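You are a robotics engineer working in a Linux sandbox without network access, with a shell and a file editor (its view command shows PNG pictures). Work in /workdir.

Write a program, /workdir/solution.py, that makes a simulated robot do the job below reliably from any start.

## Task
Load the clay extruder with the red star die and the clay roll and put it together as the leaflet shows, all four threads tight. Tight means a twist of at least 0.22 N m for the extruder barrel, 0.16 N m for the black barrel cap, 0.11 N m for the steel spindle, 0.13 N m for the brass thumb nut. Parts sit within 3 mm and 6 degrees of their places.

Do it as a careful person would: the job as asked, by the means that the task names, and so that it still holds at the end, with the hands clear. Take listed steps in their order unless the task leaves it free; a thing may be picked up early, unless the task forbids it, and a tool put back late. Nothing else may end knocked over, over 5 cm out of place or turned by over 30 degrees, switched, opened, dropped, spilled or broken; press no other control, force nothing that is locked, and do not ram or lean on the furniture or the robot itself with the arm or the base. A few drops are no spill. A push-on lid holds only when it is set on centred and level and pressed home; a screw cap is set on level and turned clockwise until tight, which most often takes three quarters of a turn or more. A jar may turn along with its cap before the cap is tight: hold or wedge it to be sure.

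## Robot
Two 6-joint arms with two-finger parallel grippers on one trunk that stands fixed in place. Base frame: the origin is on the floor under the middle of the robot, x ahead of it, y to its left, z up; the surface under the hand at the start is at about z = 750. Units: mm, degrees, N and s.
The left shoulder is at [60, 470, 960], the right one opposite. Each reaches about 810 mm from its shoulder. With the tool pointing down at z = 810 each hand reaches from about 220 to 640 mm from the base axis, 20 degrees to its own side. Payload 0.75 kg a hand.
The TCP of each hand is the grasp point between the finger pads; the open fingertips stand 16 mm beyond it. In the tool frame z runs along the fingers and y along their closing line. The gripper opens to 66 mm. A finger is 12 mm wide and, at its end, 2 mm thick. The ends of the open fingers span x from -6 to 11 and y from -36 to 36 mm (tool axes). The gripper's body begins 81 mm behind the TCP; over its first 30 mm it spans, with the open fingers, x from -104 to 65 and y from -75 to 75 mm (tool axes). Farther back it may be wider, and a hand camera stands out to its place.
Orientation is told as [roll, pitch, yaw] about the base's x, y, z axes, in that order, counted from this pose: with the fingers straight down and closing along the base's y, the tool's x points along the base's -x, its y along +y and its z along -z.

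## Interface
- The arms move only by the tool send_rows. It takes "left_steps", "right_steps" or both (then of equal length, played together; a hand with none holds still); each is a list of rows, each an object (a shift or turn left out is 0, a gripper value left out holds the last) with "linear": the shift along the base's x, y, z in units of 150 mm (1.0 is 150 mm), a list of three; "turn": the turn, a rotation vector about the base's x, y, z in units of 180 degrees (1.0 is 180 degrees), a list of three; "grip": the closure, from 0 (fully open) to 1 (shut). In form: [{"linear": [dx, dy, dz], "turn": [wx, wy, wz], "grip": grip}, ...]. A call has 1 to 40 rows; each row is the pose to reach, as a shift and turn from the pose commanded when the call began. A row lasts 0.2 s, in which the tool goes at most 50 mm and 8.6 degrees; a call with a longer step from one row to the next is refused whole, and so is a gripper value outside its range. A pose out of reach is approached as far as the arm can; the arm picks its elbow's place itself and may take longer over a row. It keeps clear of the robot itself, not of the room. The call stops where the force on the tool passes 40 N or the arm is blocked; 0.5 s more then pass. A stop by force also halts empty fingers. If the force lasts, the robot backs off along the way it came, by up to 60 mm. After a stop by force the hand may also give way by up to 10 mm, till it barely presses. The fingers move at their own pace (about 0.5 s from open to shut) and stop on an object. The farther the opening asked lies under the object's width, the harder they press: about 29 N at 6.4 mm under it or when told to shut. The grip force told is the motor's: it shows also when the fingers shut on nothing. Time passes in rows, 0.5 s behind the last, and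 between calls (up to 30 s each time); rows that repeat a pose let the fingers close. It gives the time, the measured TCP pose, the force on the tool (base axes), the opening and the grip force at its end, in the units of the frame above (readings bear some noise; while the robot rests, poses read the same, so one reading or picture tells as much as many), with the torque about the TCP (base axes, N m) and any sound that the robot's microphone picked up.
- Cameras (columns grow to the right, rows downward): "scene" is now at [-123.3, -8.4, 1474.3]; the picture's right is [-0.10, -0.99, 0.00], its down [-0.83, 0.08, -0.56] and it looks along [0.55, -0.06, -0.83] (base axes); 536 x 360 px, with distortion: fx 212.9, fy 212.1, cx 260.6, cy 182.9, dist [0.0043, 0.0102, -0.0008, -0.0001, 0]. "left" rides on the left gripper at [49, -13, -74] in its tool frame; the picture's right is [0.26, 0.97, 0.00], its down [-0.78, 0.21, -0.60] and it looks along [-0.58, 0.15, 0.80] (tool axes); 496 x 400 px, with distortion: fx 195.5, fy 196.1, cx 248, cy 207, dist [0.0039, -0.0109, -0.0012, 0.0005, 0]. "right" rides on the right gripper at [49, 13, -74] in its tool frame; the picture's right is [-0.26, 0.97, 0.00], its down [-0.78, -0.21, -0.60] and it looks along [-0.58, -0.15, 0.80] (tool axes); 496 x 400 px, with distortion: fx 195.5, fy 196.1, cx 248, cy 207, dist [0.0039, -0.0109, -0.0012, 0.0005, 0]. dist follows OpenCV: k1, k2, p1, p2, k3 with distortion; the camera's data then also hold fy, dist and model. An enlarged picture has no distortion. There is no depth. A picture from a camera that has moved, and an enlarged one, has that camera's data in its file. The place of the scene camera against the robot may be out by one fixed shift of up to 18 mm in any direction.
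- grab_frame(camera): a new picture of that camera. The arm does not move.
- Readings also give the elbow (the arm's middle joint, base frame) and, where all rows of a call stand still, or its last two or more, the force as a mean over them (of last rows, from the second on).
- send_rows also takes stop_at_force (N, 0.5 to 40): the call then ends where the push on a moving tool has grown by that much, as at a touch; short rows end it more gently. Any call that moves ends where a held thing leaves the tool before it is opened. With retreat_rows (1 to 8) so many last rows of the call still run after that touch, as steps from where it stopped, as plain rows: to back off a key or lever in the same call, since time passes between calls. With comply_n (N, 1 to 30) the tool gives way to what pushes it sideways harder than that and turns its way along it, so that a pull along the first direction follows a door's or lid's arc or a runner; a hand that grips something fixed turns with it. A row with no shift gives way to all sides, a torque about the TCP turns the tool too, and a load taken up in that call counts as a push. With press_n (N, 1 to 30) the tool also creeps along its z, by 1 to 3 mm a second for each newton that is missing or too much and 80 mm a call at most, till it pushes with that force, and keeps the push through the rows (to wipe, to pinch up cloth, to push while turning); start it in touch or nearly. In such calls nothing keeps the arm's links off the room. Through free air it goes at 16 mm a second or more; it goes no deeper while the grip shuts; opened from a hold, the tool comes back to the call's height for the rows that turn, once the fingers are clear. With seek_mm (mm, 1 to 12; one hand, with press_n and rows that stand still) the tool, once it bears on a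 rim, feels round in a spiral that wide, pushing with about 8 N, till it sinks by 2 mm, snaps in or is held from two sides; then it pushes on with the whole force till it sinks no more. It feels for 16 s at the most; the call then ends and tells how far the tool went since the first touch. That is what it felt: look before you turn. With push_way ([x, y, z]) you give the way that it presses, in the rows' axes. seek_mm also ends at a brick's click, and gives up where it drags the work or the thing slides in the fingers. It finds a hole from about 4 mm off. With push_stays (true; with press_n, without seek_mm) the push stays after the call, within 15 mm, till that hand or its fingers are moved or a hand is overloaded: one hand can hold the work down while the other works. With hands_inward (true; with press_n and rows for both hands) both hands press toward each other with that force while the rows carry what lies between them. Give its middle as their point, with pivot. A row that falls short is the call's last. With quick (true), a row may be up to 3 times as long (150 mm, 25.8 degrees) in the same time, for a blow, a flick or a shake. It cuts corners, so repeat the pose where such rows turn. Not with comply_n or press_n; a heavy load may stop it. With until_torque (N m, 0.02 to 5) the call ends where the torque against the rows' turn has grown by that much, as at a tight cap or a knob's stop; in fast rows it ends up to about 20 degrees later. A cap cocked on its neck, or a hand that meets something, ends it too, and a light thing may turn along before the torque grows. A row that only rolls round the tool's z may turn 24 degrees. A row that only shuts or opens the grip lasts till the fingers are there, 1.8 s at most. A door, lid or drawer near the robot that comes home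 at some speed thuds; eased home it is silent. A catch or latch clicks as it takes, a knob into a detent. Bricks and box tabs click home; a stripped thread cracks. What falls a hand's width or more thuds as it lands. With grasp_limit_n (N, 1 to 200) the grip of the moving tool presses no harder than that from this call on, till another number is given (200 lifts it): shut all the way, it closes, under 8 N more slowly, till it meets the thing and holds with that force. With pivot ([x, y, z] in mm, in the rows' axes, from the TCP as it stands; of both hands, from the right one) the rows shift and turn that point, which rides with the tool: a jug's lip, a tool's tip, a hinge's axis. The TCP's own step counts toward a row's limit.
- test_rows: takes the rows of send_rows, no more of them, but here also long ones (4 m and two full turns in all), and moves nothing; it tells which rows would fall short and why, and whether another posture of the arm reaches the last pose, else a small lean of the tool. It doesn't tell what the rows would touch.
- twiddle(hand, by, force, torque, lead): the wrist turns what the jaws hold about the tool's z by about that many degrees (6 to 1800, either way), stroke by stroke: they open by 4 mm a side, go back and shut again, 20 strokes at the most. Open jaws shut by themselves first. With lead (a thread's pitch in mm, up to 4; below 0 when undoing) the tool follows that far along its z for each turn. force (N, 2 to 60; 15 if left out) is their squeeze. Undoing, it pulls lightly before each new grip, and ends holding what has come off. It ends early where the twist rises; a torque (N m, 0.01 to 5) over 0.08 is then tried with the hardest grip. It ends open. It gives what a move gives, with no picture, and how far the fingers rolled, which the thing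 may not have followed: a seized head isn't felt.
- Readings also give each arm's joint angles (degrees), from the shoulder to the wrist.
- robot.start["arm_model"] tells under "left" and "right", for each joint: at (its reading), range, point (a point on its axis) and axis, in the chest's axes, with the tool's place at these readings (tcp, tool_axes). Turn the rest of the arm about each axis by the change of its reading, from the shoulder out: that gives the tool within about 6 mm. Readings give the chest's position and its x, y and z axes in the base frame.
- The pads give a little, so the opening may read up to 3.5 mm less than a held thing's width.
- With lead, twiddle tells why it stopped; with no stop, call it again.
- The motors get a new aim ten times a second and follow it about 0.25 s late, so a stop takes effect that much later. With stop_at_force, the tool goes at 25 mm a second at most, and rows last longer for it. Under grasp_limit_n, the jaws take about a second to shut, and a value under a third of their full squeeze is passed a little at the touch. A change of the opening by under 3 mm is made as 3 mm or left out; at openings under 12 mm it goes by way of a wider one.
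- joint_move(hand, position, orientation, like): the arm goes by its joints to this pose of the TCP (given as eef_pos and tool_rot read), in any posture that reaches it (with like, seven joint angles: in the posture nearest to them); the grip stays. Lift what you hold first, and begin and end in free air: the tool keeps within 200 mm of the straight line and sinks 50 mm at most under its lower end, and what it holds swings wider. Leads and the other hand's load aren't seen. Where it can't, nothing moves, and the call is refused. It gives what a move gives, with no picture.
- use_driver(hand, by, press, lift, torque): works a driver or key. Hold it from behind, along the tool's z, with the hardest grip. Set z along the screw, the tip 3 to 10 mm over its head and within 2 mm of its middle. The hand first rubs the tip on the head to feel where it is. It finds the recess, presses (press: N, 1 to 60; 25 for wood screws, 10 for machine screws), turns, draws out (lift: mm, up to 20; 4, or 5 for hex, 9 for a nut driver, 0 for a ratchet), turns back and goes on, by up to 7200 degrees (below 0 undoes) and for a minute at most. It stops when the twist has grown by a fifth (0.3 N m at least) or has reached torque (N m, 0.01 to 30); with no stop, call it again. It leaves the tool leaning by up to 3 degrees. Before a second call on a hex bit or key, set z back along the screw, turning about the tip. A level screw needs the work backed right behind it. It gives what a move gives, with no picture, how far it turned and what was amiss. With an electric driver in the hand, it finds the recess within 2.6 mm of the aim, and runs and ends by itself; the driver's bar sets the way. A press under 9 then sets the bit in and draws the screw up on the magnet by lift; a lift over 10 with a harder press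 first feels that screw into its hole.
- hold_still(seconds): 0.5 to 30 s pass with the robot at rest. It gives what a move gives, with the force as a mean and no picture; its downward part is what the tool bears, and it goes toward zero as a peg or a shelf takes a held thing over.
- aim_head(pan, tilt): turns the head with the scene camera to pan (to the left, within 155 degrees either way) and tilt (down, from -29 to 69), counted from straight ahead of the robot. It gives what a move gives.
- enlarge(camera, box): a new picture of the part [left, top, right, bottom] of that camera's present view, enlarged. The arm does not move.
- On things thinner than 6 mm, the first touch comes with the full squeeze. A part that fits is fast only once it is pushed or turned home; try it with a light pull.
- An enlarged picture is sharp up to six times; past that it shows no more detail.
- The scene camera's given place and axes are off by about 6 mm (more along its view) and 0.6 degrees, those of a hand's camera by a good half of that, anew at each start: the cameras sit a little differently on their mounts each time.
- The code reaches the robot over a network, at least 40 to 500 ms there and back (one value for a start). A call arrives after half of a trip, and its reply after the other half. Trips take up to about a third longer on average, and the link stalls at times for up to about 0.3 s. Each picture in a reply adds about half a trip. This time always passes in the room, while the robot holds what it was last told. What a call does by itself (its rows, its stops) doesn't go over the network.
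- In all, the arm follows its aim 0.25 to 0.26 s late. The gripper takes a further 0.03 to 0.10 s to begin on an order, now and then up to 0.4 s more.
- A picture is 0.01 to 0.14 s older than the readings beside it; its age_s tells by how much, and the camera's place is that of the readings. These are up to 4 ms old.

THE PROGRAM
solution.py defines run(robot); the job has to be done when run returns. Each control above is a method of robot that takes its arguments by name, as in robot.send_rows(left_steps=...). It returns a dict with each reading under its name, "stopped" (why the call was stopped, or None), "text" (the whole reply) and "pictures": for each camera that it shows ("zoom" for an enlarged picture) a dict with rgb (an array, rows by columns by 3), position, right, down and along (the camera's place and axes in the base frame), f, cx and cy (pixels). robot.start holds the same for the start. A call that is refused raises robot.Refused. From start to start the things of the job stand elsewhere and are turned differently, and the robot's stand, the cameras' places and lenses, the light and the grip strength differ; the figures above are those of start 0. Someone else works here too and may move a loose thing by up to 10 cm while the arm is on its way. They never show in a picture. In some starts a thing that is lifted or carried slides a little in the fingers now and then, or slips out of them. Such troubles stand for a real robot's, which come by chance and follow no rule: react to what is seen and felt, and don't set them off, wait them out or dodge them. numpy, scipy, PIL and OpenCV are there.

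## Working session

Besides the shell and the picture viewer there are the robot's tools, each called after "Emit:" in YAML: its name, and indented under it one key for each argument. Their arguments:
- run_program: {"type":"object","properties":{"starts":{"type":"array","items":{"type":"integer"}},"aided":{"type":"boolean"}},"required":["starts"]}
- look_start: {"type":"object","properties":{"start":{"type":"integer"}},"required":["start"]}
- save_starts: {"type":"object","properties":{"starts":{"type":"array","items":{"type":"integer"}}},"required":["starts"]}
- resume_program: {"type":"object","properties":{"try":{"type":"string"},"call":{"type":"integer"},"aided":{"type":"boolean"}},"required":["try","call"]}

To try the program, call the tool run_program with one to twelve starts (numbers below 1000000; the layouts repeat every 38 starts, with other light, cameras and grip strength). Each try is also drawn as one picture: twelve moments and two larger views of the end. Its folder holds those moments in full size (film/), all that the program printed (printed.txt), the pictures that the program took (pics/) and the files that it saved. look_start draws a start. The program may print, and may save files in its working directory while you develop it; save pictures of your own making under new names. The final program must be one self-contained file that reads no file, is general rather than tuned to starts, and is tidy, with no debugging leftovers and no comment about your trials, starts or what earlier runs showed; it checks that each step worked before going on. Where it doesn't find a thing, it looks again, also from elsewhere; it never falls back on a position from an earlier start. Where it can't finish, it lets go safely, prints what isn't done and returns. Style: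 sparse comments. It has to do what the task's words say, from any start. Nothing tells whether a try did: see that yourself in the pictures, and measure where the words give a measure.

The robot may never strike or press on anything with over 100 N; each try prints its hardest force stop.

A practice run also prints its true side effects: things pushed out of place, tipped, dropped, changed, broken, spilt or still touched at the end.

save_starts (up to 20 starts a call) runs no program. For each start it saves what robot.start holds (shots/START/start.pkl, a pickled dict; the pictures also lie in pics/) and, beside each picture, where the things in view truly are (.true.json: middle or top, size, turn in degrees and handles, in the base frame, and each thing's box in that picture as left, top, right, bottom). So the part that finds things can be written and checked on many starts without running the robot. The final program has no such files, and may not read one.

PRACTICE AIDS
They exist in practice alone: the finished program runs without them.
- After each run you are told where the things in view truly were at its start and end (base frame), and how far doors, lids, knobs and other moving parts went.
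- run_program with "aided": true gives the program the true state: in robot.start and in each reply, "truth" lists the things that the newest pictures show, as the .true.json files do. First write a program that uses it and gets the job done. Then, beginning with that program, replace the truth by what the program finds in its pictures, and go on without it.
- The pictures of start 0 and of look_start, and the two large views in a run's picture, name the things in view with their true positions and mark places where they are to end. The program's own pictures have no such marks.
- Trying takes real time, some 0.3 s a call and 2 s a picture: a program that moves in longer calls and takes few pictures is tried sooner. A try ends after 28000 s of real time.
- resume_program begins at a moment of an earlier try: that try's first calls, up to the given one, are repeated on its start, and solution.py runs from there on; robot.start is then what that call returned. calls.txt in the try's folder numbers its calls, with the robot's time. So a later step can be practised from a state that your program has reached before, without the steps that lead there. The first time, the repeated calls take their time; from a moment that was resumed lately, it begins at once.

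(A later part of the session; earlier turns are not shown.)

```bash
cd /workdir/dev; rm -f s1??.pkl v1??_survey.jpg; cp -r src src_v12; cat src/00_core.py src/10_robot.py
```

```text
"""Loads and assembles the clay extruder. Lengths are in mm, angles in degrees."""
import contextlib
import copy
import functools
import itertools

import cv2
import numpy as np
from scipy.ndimage import gaussian_filter1d
from scipy.optimize import least_squares
from scipy.sparse.csgraph import dijkstra
from scipy.spatial import ConvexHull
from scipy.spatial.transform import Rotation

TABLE_Z, BOARD_Z = 750.0, 760.0
BOARD_HALF = np.array([160.0, 400.0])
UP = np.array([0.0, 0.0, 1.0])


class Trouble(Exception):
    """A step did not work."""


def retrying(action, arguments):
    """Calls the action with one argument after the other till it works."""
    for argument in arguments:
        try:
            return action(argument)
        except (Trouble, ValueError, LookupError, cv2.error) as trouble:
            note("TROUBLE", trouble)
            print(f"Setback: {trouble}.")
            last = trouble
    raise Trouble(last)


def first(pair):
    return pair[0]


# ---------------------------------------------------------------- geometry

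def pose(at=(0, 0, 0), turn=(0, 0, 0)):
    T = np.eye(4)
    T[:3, :3] = cv2.Rodrigues(np.radians(np.array(turn, float)))[0]
    T[:3, 3] = at
    return T


def shift(x=0.0, y=0.0, z=0.0):
    return pose((x, y, z))


def spin(axis, angle):
    """Turn about the x (0), y (1) or z (2) axis; the angle may be an array."""
    a = np.radians(angle)
    T = np.zeros(np.shape(a) + (4, 4))
    i, j = (axis + 1) % 3, (axis + 2) % 3
    T[..., 3, 3] = T[..., axis, axis] = 1
    T[..., i, i] = T[..., j, j] = np.cos(a)
    T[..., j, i] = np.sin(a)
    T[..., i, j] = -np.sin(a)
    return T


def inv(T):
    return np.linalg.inv(T)


def carry(T, points):
    return np.asarray(points, float) @ T[:3, :3].T + T[:3, 3]


def turn_between(A, B):
    return Rotation.from_matrix(B[:3, :3] @ A[:3, :3].T).as_rotvec(degrees=True)


def nudged(T, by=(0, 0, 0), turn=(0, 0, 0), about=None):
    """T turned about a point (its own origin by default) and shifted, in base axes."""
    about = T[:3, 3] if about is None else np.asarray(about, float)
    return pose(about + by, turn) @ pose(-about) @ T


def norm(v):
    return np.linalg.norm(v, axis=-1)


def unit(v):
    return v / np.maximum(norm(v), 1e-9)[..., None]


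def wrap(angle, period=360.0):
    return (angle + period / 2) % period - period / 2


def angle_between(a, b):
    return np.degrees(np.arccos(np.clip(np.sum(unit(a) * unit(b), -1), -1, 1)))


def heading(v):
    return np.degrees(np.arctan2(v[1], v[0]))


# ---------------------------------------------------------------- arm kinematics

TOOL_DOWN = spin(1, 180.0)
UPPER, CRANK, FOREARM, HAND = 300.0, 60.0, 300.0, 199.6
JOINT_LOW = np.array([-175.0, -104, 2, -175, -105, -175])
JOINT_HIGH = np.array([175.0, 70, 178, 175, 126, 175])


def shoulder(side):
    return np.array([60.0, 470.0 * side, 960.0])


def links(side, q):
    """Frames at the shoulder, elbow, wrist and TCP."""
    q = np.moveaxis(np.asarray(q, float), -1, 0)
    upper = pose(shoulder(side)) @ spin(2, -side * q[0]) @ spin(1, q[1])
    elbow = upper @ shift(CRANK, 0, UPPER) @ spin(1, q[2])
    wrist = elbow @ shift(z=FOREARM) @ spin(2, -side * q[3]) @ spin(1, q[4])
    return upper, elbow, wrist, wrist @ spin(2, -side * q[5]) @ shift(z=HAND)


def forward(side, q):
    return links(side, q)[3]


def inverse(side, T):
    """Both wrist postures for each pose, shape (..., 2, 6); NaN where out of reach."""
    d = T[..., :3, 3] - HAND * T[..., :3, 2] - shoulder(side)
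    upper, crank = np.hypot(CRANK, UPPER), np.degrees(np.arctan2(CRANK, UPPER))
    cos = (norm(d) ** 2 - upper ** 2 - FOREARM ** 2) / (2 * upper * FOREARM)
    bend = np.arccos(np.clip(cos, -1, 1))
    swing = np.degrees(np.arctan2(d[..., 1], d[..., 0]))
    lean = np.degrees(np.arctan2(norm(d[..., :2]), d[..., 2])
                      - np.arctan2(FOREARM * np.sin(bend), upper + FOREARM * np.cos(bend)))
    bend = np.degrees(bend)
    M = spin(1, -lean - bend) @ spin(2, -swing) @ T
    roll = np.degrees(np.arctan2(M[..., 1, 2], M[..., 0, 2]))
    pitch = np.degrees(np.arccos(np.clip(M[..., 2, 2], -1, 1)))
    twist = np.degrees(np.arctan2(M[..., 2, 1], -M[..., 2, 0]))
    q = np.stack([np.stack([-side * swing, lean - crank, bend + crank, wrap(-side * roll + flip),
                            sign * pitch, wrap(-side * twist + flip)], -1)
                  for sign, flip in ((1, 0), (-1, 180))], -2)
    return np.where((np.abs(cos) <= 1)[..., None, None], q, np.nan)


def nearest_posture(side, T, near):
    both = near + wrap(inverse(side, T) - near)
    return both[np.argmin(np.abs(both - near).sum(-1))]


def droop(side, q):
    """How far the joints give under the arm's own weight."""
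    _, elbow, wrist, tool = links(side, q)
    out = unit((wrist[:3, 3] - shoulder(side)) * [1, 1, 0])
    e, w, t = ((T[:3, 3] - shoulder(side)) @ out for T in (elbow, wrist, tool @ shift(z=-120)))
    return np.array([0, 1.33 * (e + t) + 0.7 * w, 0.66 * (w - e) + 1.25 * (t - e), 0, 0, 0]) / 1000


# ---------------------------------------------------------------- robot

class Link:
    """Passes calls to the robot and keeps the newest readings."""

    def __init__(self, robot):
        self.robot = robot
        self.state = dict(robot.start)

    def call(self, name, **arguments):
        try:
            reply = getattr(self.robot, name)(**arguments)
        except self.robot.Refused as refusal:
            raise Trouble(f"{name} was refused: {refusal}") from refusal
        self.state.update(reply)
        return reply

    def shoot(self, camera, box=None):
        if box is None:
            return self.call("grab_frame", camera=camera)["pictures"][camera]
        return self.call("enlarge", camera=camera, box=[int(v) for v in box])["pictures"]["zoom"]


class View:
    """A picture with its lens and its place."""

    def __init__(self, shot):
        self.rgb = np.ascontiguousarray(shot["rgb"][..., :3])
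        self.size = np.array(self.rgb.shape[1::-1])
        self.focal = np.array([shot["f"], shot.get("fy", shot["f"])], float)
        self.centre = np.array([shot["cx"], shot["cy"]], float)
        self.dist = shot.get("dist")
        u, _, v = np.linalg.svd(np.stack([shot["right"], shot["down"], shot["along"]], 1))
        self.told = pose(shot["position"])
        self.told[:3, :3] = u @ v
        self.pose = self.told

    @property
    def eye(self):
        return self.pose[:3, 3]

    def project(self, points):
        d = (np.asarray(points, float) - self.eye) @ self.pose[:3, :3]
        xy = d[..., :2] / np.maximum(d[..., 2:], 1e-3)
        if self.dist is not None:
            k1, k2, p1, p2, k3 = self.dist
            x, y = np.moveaxis(np.clip(xy, -3, 3), -1, 0)
            r = x * x + y * y
            gain = r * (k1 + r * (k2 + r * k3))
            bent = np.stack([x * gain + 2 * p1 * x * y + p2 * (r + 2 * x * x),
                             y * gain + 2 * p2 * x * y + p1 * (r + 2 * y * y)], -1)
            xy = xy + bent * (r < 4)[..., None]
        return xy * self.focal + self.centre

    def ray(self, uv):
        """The way that a pixel looks, leaving distortion aside."""
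        return self.pose[:3, :3] @ np.r_[(uv - self.centre) / self.focal, 1]

    def margin(self, uv):
        return np.minimum(uv, self.size - 1 - uv).min(-1)

    def sample(self, uv, image=None):
        grid = np.clip(uv, -9, 9999).astype(np.float32)
        image = self.rgb if image is None else image
        return cv2.remap(image, grid[..., 0], grid[..., 1], cv2.INTER_LINEAR, borderMode=cv2.BORDER_REPLICATE)


class Camera:
    """Wide and enlarged pictures of one camera."""

    def __init__(self, link, name):
        self.link, self.name = link, name
        self.lens = View(link.robot.start["pictures"][name])

    def wide(self):
        self.lens = View(self.link.shoot(self.name))
        self.lens.pose = self.camera_now()
        return copy.copy(self.lens)

    def close_up(self, points, most=6.0):
        """An enlarged picture that takes in these points, or None if they are out of view."""
        self.lens.pose = self.camera_now()
        uv, size = self.lens.project(points), self.lens.size
        low, high = np.clip(uv.min(0), 0, size), np.clip(uv.max(0), 0, size)
        if (high - low).min() < 2:
            return None
        half = size / 2 * np.clip(((high - low) / size).max(), 1 / most, 0.8)
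        middle = np.clip((low + high) / 2, half, size - half)
        view = View(self.link.shoot(self.name, np.r_[middle - half, middle + half]))
        view.pose = self.camera_now()
        return view


class Head(Camera):
    def __init__(self, link):
        super().__init__(link, "scene")
        self.correction = np.eye(4)

    def camera_now(self):
        return self.correction @ self.lens.told


class Arm(Camera):
    """One arm with its camera. Poses and joint angles are true ones: the readings plus fitted errors."""

    LEAST_STEP = np.array([0.04, 0.06, 0.08, 0.03, 0.03, 0.1])
    FRICTION = np.array([0.25, 0.27, 0.17, 0.08, 0.08, 0.15])
    ERROR_SPREAD = np.array([2, 1, 1, 4, 4, 4, 0.4, 0.4, 0.4, 4, 4, 4, 12, 12, 5, 0.8])
    OPEN = 66.0

    def __init__(self, link, name):
        super().__init__(link, name)
        self.side = 1 if name == "left" else -1
        self.mount = inv(self.told_pose()) @ self.lens.told
        self.errors = np.zeros(16)
        self.sightings = []
        self.slack, self.bias = np.zeros(6), np.zeros(6)
        self.aim = self.told_pose()
        self.held = None
        self.home = inverse(self.side, shift(300, 470 * self.side, 1040) @ TOOL_DOWN)[0]
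        self.trail = [self.home]

    def reading(self, what):
        return np.array(self.link.state[f"{self.name}_{what}"], float)

    def told_pose(self):
        T = pose(self.reading("eef_pos"))
        T[:3, :3] = Rotation.from_euler("xyz", self.reading("tool_rot"), degrees=True).as_matrix()
        return T @ TOOL_DOWN

    def told_joints(self):
        near = np.delete(self.reading("joint angles"), 2)
        q = nearest_posture(self.side, self.told_pose(), near)
        return near if np.isnan(q).any() else q

    @property
    def joints(self):
        return self.told_joints() + self.errors[:6]

    @property
    def tool(self):
        return self.tool_at(self.joints)

    @property
    def width(self):
        return float(self.reading("gripper_width"))

    @property
    def parked(self):
        return np.abs(self.joints - self.home).max() < 8

    @property
    def carried(self):
        """The pose of what the hand holds."""
        return self.tool @ inv(self.held.tool)

    def load(self):
        """Points of what the hand holds, in the tool frame."""
        if self.held is None:
            return None
        shape = self.held.kind.shape
        return carry(inv(self.held.tool), np.r_[shape.corners, shape.edges[::4, :3]])

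    def base(self, errors=None):
        errors = self.errors if errors is None else errors
        return nudged(np.eye(4), errors[12:15], (0, 0, errors[15]), about=shoulder(self.side))

    def tool_at(self, q):
        return self.base() @ forward(self.side, q)

    def postures(self, T):
        return inverse(self.side, inv(self.base()) @ T)

    def posture_near(self, T, near):
        return nearest_posture(self.side, inv(self.base()) @ T, near)

    def camera_at(self, told_joints, errors):
        tool = self.base(errors) @ forward(self.side, told_joints + errors[:6])
        return tool @ nudged(self.mount, errors[9:12], errors[6:9])

    def camera_now(self):
        return self.camera_at(self.told_joints(), self.errors)

    def learn(self, seen, weight):
        """Fits joint offsets, camera mount and base shift to the places where the camera found itself."""
        self.sightings.append((self.told_joints(), seen, weight))
        joints, places, weights = (np.array(column) for column in zip(*self.sightings))

        def misfit(errors):
            T = self.camera_at(joints, errors)
            turn = Rotation.from_matrix(places[:, :3, :3] @ T[:, :3, :3].transpose(0, 2, 1))
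            gap = np.c_[turn.as_rotvec(degrees=True), places[:, :3, 3] - T[:, :3, 3]]
            return np.r_[np.einsum("nij,nj->ni", weights, gap).ravel(), errors / self.ERROR_SPREAD]

        self.errors = least_squares(misfit, self.errors, loss="soft_l1", f_scale=2.0).x

    def command(self, told, slack):
        """The joint commands under which the arm rests there, each joint led by its friction."""
        sag = droop(self.side, told)
        return told - sag + (self.FRICTION + 0.37 * np.abs(sag)) * slack + self.bias

    def strain(self):
        """How far each joint's command lies beyond the one that would just hold it where it is."""
        told = self.told_joints()
        return np.nan_to_num(nearest_posture(self.side, self.aim, told) - self.command(told, self.slack))

    def follow(self, path, **options):
        """Plays joint waypoints; a plain number among them is an opening for the fingers."""
        at, slack, last = self.told_joints(), np.zeros(6), self.aim
        rows = []
        for q in path:
            if np.isscalar(q):
                rows += [(last, {"grip": float(np.clip(1 - q / self.OPEN, 0, 1))})] * 2
                continue
            q = q - self.errors[:6]
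            moves = np.abs(q - at) > self.LEAST_STEP
            slack, at = np.where(moves, np.sign(q - at), slack), np.where(moves, q, at)
            T = forward(self.side, self.command(at, slack))
            gap, turn = T[:3, 3] - last[:3, 3], turn_between(last, T)
            count = int(max(norm(gap) / 45, norm(turn) / 8.4)) + 1
            rows += [(nudged(last, gap * k / count, turn * k / count), {}) for k in range(1, count + 1)]
            last, self.slack = T, slack
        for batch in np.array_split(np.arange(len(rows)), (len(rows) + 39) // 40):
            origin, self.aim = self.aim, rows[batch[-1]][0]
            steps = [{"linear": list((T - origin)[:3, 3] / 150), "turn": list(turn_between(origin, T) / 180), **grip}
                     for T, grip in (rows[k] for k in batch)]
            self.check(self.link.call("send_rows", **{f"{self.name}_steps": steps}, **options))

    def check(self, reply):
        if reply["stopped"]:
            self.aim, self.slack = forward(self.side, self.command(self.told_joints(), 0)), np.zeros(6)
            raise Trouble(f"the {self.name} arm: {reply['stopped']}")

    def relax(self):
        """Stops pushing on whatever the hand touches."""
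        self.follow([self.joints] * 2)

    def line_path(self, T, q, step, about=None):
        """Joint waypoints that carry a point of the tool straight to where pose T puts it."""
        here = self.tool_at(q)
        about = np.zeros(3) if about is None else about
        start = carry(here, about)
        gap, turn = carry(T, about) - start, turn_between(here, T)
        count = int(np.ceil(max(norm(gap) / step, norm(turn) / 5, 1)))
        path = []
        for part in np.arange(1, count + 1) / count:
            q = self.posture_near(nudged(here, gap * part, turn * part, start), q)
            if np.isnan(q).any():
                raise Trouble(f"the {self.name} arm cannot reach that far")
            path.append(q)
        return path

    def line(self, T, step=20.0):
        self.follow(self.line_path(T, self.joints, step))

    def trace(self, poses):
        """Goes through poses close to the present one, a row for each."""
        self.follow([self.line_path(T, self.joints, 99)[-1] for T in poses])

    def settle(self, T, within, tip=(0, 0, 0), upright=0.2):
        """Brings a point of the tool to its place by as few joints as will do; the height counts less."""
        scale = np.diag([1, 1, upright])
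        for _ in range(5):
            q = self.joints

            def gap(joints):
                now = self.tool_at(joints)
                return np.r_[scale @ (carry(T, tip) - carry(now, tip)), 0.7 * turn_between(now, T)]

            left = gap(q)
            if norm(left) < within:
                break
            J = np.array([left - gap(q + 0.1 * d) for d in np.eye(6)]).T / 0.1
            for free in ([3, 4, 5], [0, 3, 4, 5], [0, 2, 3, 4, 5], [0, 1, 2, 3, 4, 5]):
                A = J[:, free]
                step = np.zeros(6)
                step[free] = np.linalg.solve(A.T @ A + 0.01 * np.eye(len(free)), A.T @ left)
                if norm(left - J @ step) < 0.7 * within:
                    break
            count = int(np.ceil(max(norm(left[:3]) / 15, norm(left[3:]) / 3)))
            path = [q + step * k / count for k in range(1, count + 1)]
            self.follow(path + path[-1:])
            note("   settle", left[:3], step, self.joints - q, self.bias)
            self.bias = np.clip(self.bias + 0.3 * self.strain() * np.abs(self.slack), -0.8, 0.8)
        return norm(scale @ (carry(T, tip) - carry(self.tool, tip)))

    def swing(self, q, halvings=4):
        """Goes to a posture by the joints, in pieces if need be."""
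        start, told = self.told_joints(), q - self.errors[:6]
        where = forward(self.side, np.linspace(start, told, 13))[:, :3, 3]
        bulge = norm(where - np.linspace(where[0], where[-1], 13)).max()
        if not halvings or (bulge < 170 and where[:, 2].min() > where[[0, -1], 2].min() - 35):
            slack = np.where(np.abs(told - start) > 0.5, np.sign(told - start), 0)
            self.bias *= 0.7
            T = forward(self.side, self.command(told, slack)) @ TOOL_DOWN
            try:
                reply = self.link.call(
                    "joint_move", hand=self.name, position=list(T[:3, 3]), like=list(np.insert(told, 2, 0.0)),
                    orientation=list(Rotation.from_matrix(T[:3, :3]).as_euler("xyz", degrees=True)))
            except Trouble:
                if not halvings:
                    raise
            else:
                self.slack, self.aim = slack, T @ TOOL_DOWN
                return self.check(reply)
        between = (self.joints + q) / 2
        between[4] = np.copysign(max(abs(between[4]), 8), between[4])
        self.swing(between, halvings - 1)
        self.swing(q, halvings - 1)

    def grip(self, width, **options):
        self.follow([width], **options)

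    def rest(self, seconds=0.5):
        self.check(self.link.call("hold_still", seconds=seconds))
```

```bash
cd /workdir/dev; cat src/70_hands.py
```

```text
# ---------------------------------------------------------------- looking, reaching and gripping

RETREATS = ((20, 45, 0), (35, 30, 0), (45, 0, 0), (5, 50, 0), (25, 15, 0), (10, 20, 50), (5, 0, 70), (0, 30, 0),
            (15, 0, 0))
LIFTS = ((50, 0, 0), (45, 20, 0), (30, 0, 0), (25, 35, 0), (12, 0, 100))


def awkwardness(q):
    """What a posture costs; infinite where the arm cannot hold it."""
    with np.errstate(invalid="ignore", divide="ignore"):
        cost = (np.abs(q[..., 3]) / 120 + np.abs(q[..., 5]) / 240 + 25 / np.abs(q[..., 4]) + 20 / (q[..., 2] - 12)
                + 0.22 * np.maximum(39 - q[..., 2], 0) + 2 * ~within_limits(q, 9))
        return np.where(within_limits(q) & (np.abs(q[..., 4]) > 7) & (q[..., 2] > 23), cost, np.inf)


def nearest_turn(tools, T):
    return tools[np.einsum("nij,ij->n", tools[:, :3, :3], T[:3, :3]).argmax()]


def raised_by(tools, height, back=0.0):
    """Tool poses drawn back along the fingers and lifted within the plane between them."""
    closing = tools[..., :3, 1]
    moved = tools.copy()
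    moved[..., :3, 3] += height * unit(UP - closing * closing[..., 2:]) - back * tools[..., :3, 2]
    return moved


def sided_nut(view, place):
    """The nut's pose, or that turned over: its hole is chamfered at the foot, and its thread takes from there only."""
    eye = carry(inv(place), view.eye) - NUT.shape.middle
    facing, away = [place, place @ pose((0, 0, 13), (0, 180, 0))][::1 if eye[2] > 0 else -1]
    rim, face = (tones(view.sample(view.project(carry(facing, circle(r, 13, 48)[None, :, :3]))))[0] for r in (4.3, 5.9))
    note("chamfer", np.abs(rim - face).mean(), eye)
    return place if abs(eye[2]) < 0.25 * norm(eye) else away if np.abs(rim - face).mean() > 0.125 else facing


class Stance:
    """Tool poses that an arm can take one after the other, with the postures for them."""

    def __init__(self, arm, grip, cost, tools, joints):
        self.arm, self.grip, self.cost, self.tools, self.joints = arm, grip, cost, tools, joints


class Hands:
    """What both arms do with the things in the room."""

    def __init__(self, robot):
        self.link = Link(robot)
        self.head = Head(self.link)
        self.arms = Arm(self.link, "left"), Arm(self.link, "right")
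        self.board = self.room = self.taken = self.perched = None
        self.built, self.sighted, self.blanks = [], {}, []

    # ------------------------------------------------------------ getting ready

    def get_ready(self):
        retrying(self.start, (50, 56, 44, 50))

    def start(self, tilt):
        for arm in self.arms:
            if self.room is None:
                arm.swing(arm.home)
            else:
                self.park(arm)
        self.link.call("aim_head", pan=0, tilt=tilt)
        self.head.correction = np.eye(4)
        self.board = Board(self.head)
        self.room, self.built = Room(self.board.frame, self.arms), []
        self.survey(self.board.tiles)
        for arm in self.arms:
            self.calibrate(arm)
            self.park(arm)

    def over_board(self, arm, reach, swing, z, tilt=0, lean=0, roll=0):
        """Takes the hand over the board if it can get there."""
        swing += (arm.side * -self.board.frame[1, 3]) / 12
        out = pose(shoulder(arm.side) * [1, 1, 0], (0, 0, -arm.side * swing))
        turn = spin(1, tilt) @ spin(0, arm.side * lean) @ TOOL_DOWN @ spin(2, arm.side * roll)
        q = np.clip(arm.postures(out @ shift(reach, 0, z) @ turn)[0], JOINT_LOW + 8, JOINT_HIGH - 8)
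        free = np.isfinite(q).all() and self.room.arm_gaps(arm, q, arm.width, self.room.obstacles(arm))[0] > 14
        if free:
            self.go(arm, q)
            arm.rest()
        return free

    def calibrate(self, arm):
        """The hand's camera finds itself over the board from many postures."""
        arm.sightings = []
        for lookout in ((400, 35, 950, 0, 0, 0), (480, 50, 940, -25, 0, 70), (430, 25, 930, 10, 15, -80),
                        (500, 45, 960, 0, -15, 150), (620, 55, 940, -40, 0, -150), (520, 30, 920, -15, 25, 30),
                        (450, 55, 930, -10, -25, -40), (500, 45, 915, 0, 0, -130), (600, 50, 930, -40, -10, 110),
                        (560, 45, 950, -55, 0, 175), (540, 35, 940, -35, 0, 0), (470, 45, 950, -20, 10, -10)):
            if self.over_board(arm, *lookout):
                found = self.board.locate(arm.wide(), len(arm.sightings) < 3)
                note("cal", arm.name, None if found is None else np.r_[turn_between(arm.camera_now(), found[0]), found[0][:3, 3] - arm.camera_now()[:3, 3]])
                if found is not None:
                    arm.learn(*found)
        if len(arm.sightings) < 5:
            raise Trouble(f"the {arm.name} camera cannot find itself over the board")

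    # ------------------------------------------------------------ finding things

    def surveyor(self, tiles):
        view = top_view(tiles, self.board.frame)
        return Survey(self.room, view, self.board.colour(view))

    def move_assembly(self, change):
        for kind in self.built:
            self.room.places[kind] = change @ self.room.places[kind]

    def survey(self, tiles=None):
        """Finds the stand and the loose things with the scene camera."""
        if tiles is None:
            self.make_way(self.head)
            tiles = self.board.tiles_of(self.head)
        survey, places = self.surveyor(tiles), self.room.places
        if not self.built:
            survey.find_leaflet()
            score, stand = survey.find(STAND)
            note("survey", STAND, score, stand)
            if score < 0.4:
                raise Trouble("the stand is not to be seen")
            places[STAND], self.built = stand @ spin(2, 180 * faces_back(survey.view, [], stand)), [STAND]
        else:
            survey.screens += [(kind.shape, places[kind]) for kind in self.built[1:]]
            score, stand = survey.judge(STAND, places[STAND])
            del survey.screens[len(self.room.fixed):]
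            if score < 0.45:
                score, stand = survey.find(STAND)
            note("survey", STAND, score, stand)
            if score > 0.4:
                moved = inv(places[STAND]) @ stand
                moved = shift(*moved[:2, 3]) @ spin(2, wrap(heading(moved[:, 0]), 180))
                self.move_assembly(places[STAND] @ moved @ inv(places[STAND]))
        kept = {kind: T for kind, T in places.items() if kind in self.built or kind is self.perched}
        for kind, T in kept.items():
            survey.explain(kind.shape, T)
        found = survey.find_all([kind for kind in LOOSE if kind not in kept], 0.3)
        for kind, T in self.sighted.items():
            if kind in found and kind.distance(T, found[kind]) < 20:
                found[kind] = T
        self.room.places = {**kept, **found}
        return survey

    def seek(self, kind):
        """(score, pose) of a thing sought all over the table and on the stand, at last through the hands' cameras."""
        best = (0.0, None)
        for camera, swing in [(self.head, None)] + list(itertools.product(self.arms, (55, 25))):
            if best[0] > 0.6:
                break
            known = self.room.things([kind, STAND]) + self.blanks
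            if swing is not None:
                self.make_way(camera)
                if not self.over_board(camera, 390, swing, 1040, -12):
                    continue
                known += finger_screens(camera.tool, camera.width)
            survey = self.surveyor(self.board.tiles_of(camera, wide=True))
            survey.screens.append((STAND.shape, self.room.places[STAND]))
            for shape, T in known:
                survey.explain(shape, T)
            best = max(best, survey.find(kind), key=first)
            note("seek", kind, best[0])
        return best

    def screens(self, arm, but=(), tool=None):
        tool = arm.tool if tool is None else tool
        solids = finger_screens(tool, arm.width) + self.room.things(but)
        if arm.held is not None and arm.held.kind not in but:
            solids.append((arm.held.kind.shape, tool @ inv(arm.held.tool)))
        return solids

    def look(self, camera, kind, places, span, focus=None):
        """An enlarged picture that takes in a thing, or a part of it, within span of these places."""
        points = np.concatenate([carry(T, kind.shape.corners if focus is None else focus) for T in places])
        points = np.concatenate([points + span * way for way in np.r_[np.eye(3), -np.eye(3)[:2]]])
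        if camera is self.head:
            return Look(camera.close_up(points) or camera.wide(), self.room.things([kind]))
        camera.rest()
        view, screens = camera.close_up(points) or camera.wide(), self.screens(camera, [kind])
        if camera.held is not None and camera.held.kind is kind:
            return Look(view, screens, view.pose[:3, 2], camera.tool[:3, :3])
        return Look(view, screens)

    def viewpoint(self, arm, kind, focus, near):
        """Goes to a posture close to the given one from which the hand's camera sees that part of the thing."""
        T = self.room.places[kind]
        middle = carry(T, focus.mean(0))
        edges = kind.shape.edges[:, :3]
        edges = carry(T, edges[((edges >= focus.min(0)) & (edges <= focus.max(0))).all(1)][::3])
        facing = heading(arm.tool_at(near)[:3, 2] + 0.1 * unit(middle - shoulder(arm.side)))
        tools = []
        for turn, down, aside, low, distance in itertools.product(
                (0, -25, 25), (25, 40, 55), (0, -30, 30), (0, 15, 28), (105, 140, 190)):
            sight = spin(2, facing + turn)[:3, :3] @ spin(1, down)[:3, 0]
            level = spin(2, facing + turn + aside) @ spin(1, down - low - 53) @ TOOL_DOWN
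            tools.append(pose(middle - sight * distance - level[:3, :3] @ arm.mount[:3, 3]) @ level)
        tools = np.array(tools)
        q = arm.postures(tools)
        cost = awkwardness(q) + np.nan_to_num(np.abs(q - near) @ [2, 2, 2, 1, 1, 1]) / 100
        cost += norm(tools[:, :3, 3] - middle)[:, None] / 60
        solids, lens, best = self.room.obstacles(arm), copy.copy(arm.lens), (np.inf, None)
        for index in zip(*np.unravel_index(np.argsort(cost, axis=None), cost.shape)):
            if cost[index] >= best[0]:
                break
            tool = tools[index[0]]
            lens.pose = tool @ arm.mount
            if lens.margin(lens.project(middle)) < 45:
                continue
            total = cost[index] + 8 * (1 - in_sight(lens, edges, self.screens(arm, [kind], tool)).mean())
            if total < best[0] and self.room.arm_gaps(arm, q[index], arm.width, solids, arm.load())[0] > 8:
                total += 0 if self.room.passable(arm, near, q[index], [near, q[index]], 10) else 4
                best = min(best, (total, q[index]), key=first)
        if best[1] is None:
            raise Trouble(f"no place from which to look at the {kind.name}")
        arm.trail.append(near)
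        self.go(arm, best[1])

    def refit(self, look, kind, place):
        """(support, pose) of a thing thought to lie there; where it fits badly, other ways of lying are tried."""
        shape, middle = kind.shape, carry(place, kind.shape.middle)
        flat = self.room.over_edge(middle, shape.radius + 5) is None and kind is not self.perched
        tilt = 0.3 if flat and abs(place[2, 2]) > 0.99 else 5
        yaws = (0,) if kind.upright(place) else (0, -3, 3, -6, 6, -10, 10)
        guesses = [nudged(place, turn=(0, 0, yaw), about=middle) for yaw in yaws]
        best = look.find(shape, guesses, 12, (tilt, tilt, 4, 5, 5, 0.8 if flat else 3))
        if best[0] > 0.85 or kind is self.perched:
            return best
        guesses = kind.lyings(middle, kind.rests)
        guesses += self.room.tipped(guesses, middle, shape.radius + 5, (-9, 8, 16, 25, 35, 46))
        guesses = [shift(z=-self.room.clearance(shape, T)[0]) @ T for T in guesses]
        support, seen = look.find(shape, guesses, 15, (5, 5, 5, 5, 5, 1 if flat else 2))
        return (support, seen) if support > max(best[0] + 0.1, 0.6) else best

    def sight(self, arm, kind):
        """Finds a loose thing anew with the hand's camera; tells whether it is where it was thought to be."""
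        place, rival = self.room.places.pop(kind), LOOKALIKES.get(kind)
        self.sighted.pop(kind, None)
        look = self.look(arm, kind, [place], 14)
        support, seen = self.refit(look, kind, place)
        if rival is not None and rival not in self.built:
            rival_support, rival_seen = self.refit(look, rival, place)
            if rival_support > max(support + 0.04, 0.6):
                if rival in self.room.places:
                    self.room.places[kind] = self.room.places[rival]
                self.room.places[rival] = self.sighted[rival] = rival_seen
                raise Trouble(f"that is the {rival.name}, not the {kind.name}")
        if support < 0.5:
            self.perched = None
            self.blanks.append((kind.shape, place))
            raise Trouble(f"the {kind.name} is not where it was")
        self.room.places[kind] = self.sighted[kind] = seen = sided_nut(look.view, seen) if kind is NUT else seen
        return kind.distance(seen, place) < 8 and angle_between(seen[:3, 2], place[:3, 2]) < 5

    # ------------------------------------------------------------ moving

    def stance(self, arm, grip, paths, solids, extra=0.0):
        """The best of these paths of tool poses, or None."""
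        q = np.moveaxis(arm.postures(paths), 2, 1)
        cost = awkwardness(q).max(-1) + np.reshape(extra, (-1, 1))
        with np.errstate(invalid="ignore"):
            cost[~(np.abs(np.diff(q, axis=2)).max((2, 3)) < 55)] = np.inf
        best = None
        for index in zip(*np.unravel_index(np.argsort(cost, axis=None), cost.shape)):
            if cost[index] >= (np.inf if best is None else best.cost):
                break
            gap = self.room.arm_gaps(arm, q[index], grip.opening, solids).min()
            total = cost[index] + 0.5 * max(3 - gap, 0) + 3 * max(-gap, 0)
            if gap > (-6 if grip is arm.held else -3) and (best is None or total < best.cost):
                best = Stance(arm, grip, total, paths[index[0]], q[index])
        return best

    def go(self, arm, q):
        for stop in self.room.route(arm, q):
            arm.trail.append(arm.joints)
            arm.swing(stop)

    def park(self, arm):
        if not arm.parked:
            self.go(arm, arm.home)

    def make_way(self, camera):
        for arm in self.arms:
            if arm is not camera:
                self.park(arm)

    def back_off(self, arm, moves):
        """Draws the hand away by the freest of the moves (up, back, level back); tells how far it fell short."""
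        solids, tool, ways = self.room.obstacles(arm), arm.tool, []
        for rank, (height, back, level) in enumerate(moves):
            goal = nudged(raised_by(tool, height, back), -level * unit(tool[:3, 2] * [1, 1, 0]))
            try:
                path = np.array(arm.line_path(goal, arm.joints, 8))
            except Trouble:
                continue
            gaps = self.room.arm_gaps(arm, path, arm.width, solids, arm.load())
            crowding = -2 * min(gaps.min(), 0) - 0.8 * min(gaps[-1], 12)
            ways.append((rank / 2 + crowding + min(awkwardness(path).max(), 20) / 2, path))
        if not ways:
            return 0.0
        path = min(ways, key=first)[1]
        arm.follow(path)
        return norm((arm.tool_at(path[-1]) - arm.tool)[:3, 3])

    # ------------------------------------------------------------ taking and leaving

    def pickings(self, arm, grip, place):
        """How the arm can come to this grip on a thing at that place, or None."""
        kind = grip.kind
        tools = place @ kind.turns @ grip.tool
        paths = np.stack([raised_by(tools, 20, 40), raised_by(tools, 12), tools], 1)
        solids = self.room.obstacles(arm, [kind], parked=True) + [(kind.shape, place)]
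        return self.stance(arm, grip, paths, solids, angle_between(tools[:, :3, 2], -UP) / 60)

    def pick(self, stance):
        arm, grip, kind = stance.arm, stance.grip, stance.grip.kind
        self.make_way(arm)
        arm.grip(grip.opening)
        self.go(arm, stance.joints[0])
        for _ in range(2):
            if self.sight(arm, kind):
                break
            stance = self.pickings(arm, grip, self.room.places[kind])
            if stance is None:
                raise Trouble(f"the {kind.name} needs another grip")
            self.go(arm, stance.joints[0])
        turns = spin(2, np.arange(0, 360, kind.period or 1))
        tool = nearest_turn(self.sighted.pop(kind) @ turns @ grip.tool, stance.tools[-1])
        arm.line(raised_by(tool, 18))
        arm.settle(raised_by(tool, 12), 1.5)
        arm.line(raised_by(tool, 2), 5)
        arm.settle(tool, 1.2, upright=0.6)
        self.perched = None
        arm.grip(0, grasp_limit_n=kind.squeeze)
        note("shut", arm.width, arm.reading("gripper_force"))
        if not -6 < arm.width - grip.width < 2.5:
            raise Trouble(f"the fingers missed the {kind.name}")
        arm.held, self.taken = grip.measured(arm.tool, tool @ inv(grip.tool)), stance
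        del self.room.places[kind]
        self.lift(arm)
        self.check_hold(arm)

    def lift(self, arm):
        short = self.back_off(arm, LIFTS)
        note("lift", short)
        if short > 18:
            self.let_go(arm, arm.held.opening)
            raise Trouble("what the hand took does not come free")

    def measure_hold(self, arm, doubt=0.1):
        """Sees how the thing sits in the fingers; tells whether it could. A large slip has to be seen more clearly."""
        kind, best = arm.held.kind, (0.0, None)
        slight = [(angle, 0) for angle in (0, -4, 4, -9, 9)]
        large = [*itertools.product((0, -4, 4), (0, -4, 4, -8, 8)), *itertools.product(range(-60, 61, 5), [0])]
        for slips, span, handicap in ((slight, 5, 0.0), (large, 14, doubt)):
            if best[0] < 0.8:
                along, closing, pads = arm.camera_now()[:3, 2], arm.tool[:3, 1], arm.tool[:3, 3]
                guesses = [nudged(arm.carried, depth * along, angle * closing, pads) for angle, depth in slips]
                look = self.look(arm, kind, guesses, span)
                support, place = look.find(kind.shape, guesses, span, (2.5, 5, 2.5, 2.5, 1.2, 2.5))
                best = max(best, (support - handicap, arm.held.measured(arm.tool, place)), key=first)
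        if best[0] > 0.52:
            arm.held = best[1]
        return best[0] > 0.52

    def check_hold(self, arm):
        """The slide is seen end on, where edges behind it can feign a slip: that has to show from two places."""
        arm.rest()
        before = arm.held
        if not (before.fits(arm.width) and self.measure_hold(arm)):
            raise Trouble(f"the {before.kind.name} is not in the fingers as it should be")
        if before.kind is SLIDE and before.slip(arm.held) > 6:
            slipped, arm.held = arm.held, before
            self.back_off(arm, LIFTS[2:4])
            arm.held = min(arm.held, slipped, key=before.slip) if self.measure_hold(arm) else slipped
            note("slip?", before.slip(slipped), before.slip(arm.held))

    def let_go(self, arm, width):
        arm.relax()
        if arm.held is not None:
            self.room.places[arm.held.kind] = arm.carried
        arm.grip(width, grasp_limit_n=200)
        arm.held = None
        self.back_off(arm, RETREATS)

    def restings(self, kind):
        """(cost, pose) for the ways in which a thing can rest at free spots that are handy for both arms."""
        spots = carry(self.board.frame, plane_grid(BOARD_HALF - 35, 25.0, 12.0).reshape(-1, 3))
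        room = self.room.gaps(spots[:, None], kind.shape.radius, self.room.fixed + self.room.things([kind]), 120.0)
        reach = np.maximum(*(norm((spots - shoulder(arm.side))[:, :2]) for arm in self.arms))
        cost = np.where(room > 5, reach - 3 * np.minimum(room, 45), np.inf)
        for _ in range(7):
            if np.isfinite(cost).any():
                spot = spots[cost.argmin()]
                cost[norm(spots - spot) < 60] = np.inf
                for rank, rest in enumerate(kind.rests):
                    for yaw in [0] if kind.upright(rest) else range(0, kind.period or 360, 30):
                        yield 2.0 * rank, pose(spot - [0, 0, 12], (0, 0, yaw)) @ rest

    def put_down(self, stance):
        """Makes up for a slip in the fingers, unless that would take the hand into something."""
        arm, planned, kind = stance.arm, stance.tools[-1], stance.grip.kind
        self.go(arm, arm.posture_near(nudged(planned, (0, 0, 35)), stance.joints[-1]))
        self.measure_hold(arm)
        turns = spin(2, np.arange(0, 360, kind.period or 1))
        tool = nearest_turn(planned @ inv(stance.grip.tool) @ turns @ arm.held.tool, planned)
        q = arm.posture_near(tool, stance.joints[-1])
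        if np.isnan(q).any() or self.room.arm_gaps(arm, q, arm.width, self.room.obstacles(arm))[0] < -8:
            tool = nudged(planned, -min(self.room.clearance(kind.shape, planned @ inv(arm.held.tool))[0], 0) * UP)
            note("put down as planned", tool[2, 3] - planned[2, 3])
        arm.line(nudged(tool, (0, 0, 12)), 8)
        arm.settle(nudged(tool, (0, 0, 8)), 2.0)
        for depth in (1.5, 2.5, 4):
            arm.line(nudged(tool, (0, 0, -depth)), 3)
            if arm.tool[2, 3] < tool[2, 3] + 1:
                break
        self.let_go(arm, stance.grip.opening)

    def lay_aside(self, arm):
        self.lift(arm)
        ways = [(cost, self.pickings(arm, arm.held, place)) for cost, place in self.restings(arm.held.kind)]
        self.put_down(min([(cost + s.cost, s) for cost, s in ways if s], key=first, default=(0, self.taken))[1])

    def free_hand(self, arm, tries):
        """Puts down what is still held, unless it is stuck, and draws the hand back."""
        for _ in range(2):
            if arm.held is not None:
                arm.rest()
                if arm.width < 4:
                    arm.held = None
                else:
                    with contextlib.suppress(Trouble):
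                        self.lay_aside(arm)
        if arm.held is not None or (tries < 3 and not arm.parked):
            self.let_go(arm, min(arm.width + 16, Arm.OPEN))
        self.park(arm)

    def free_hands(self):
        for arm in self.arms:
            retrying(functools.partial(self.free_hand, arm), range(5))
```

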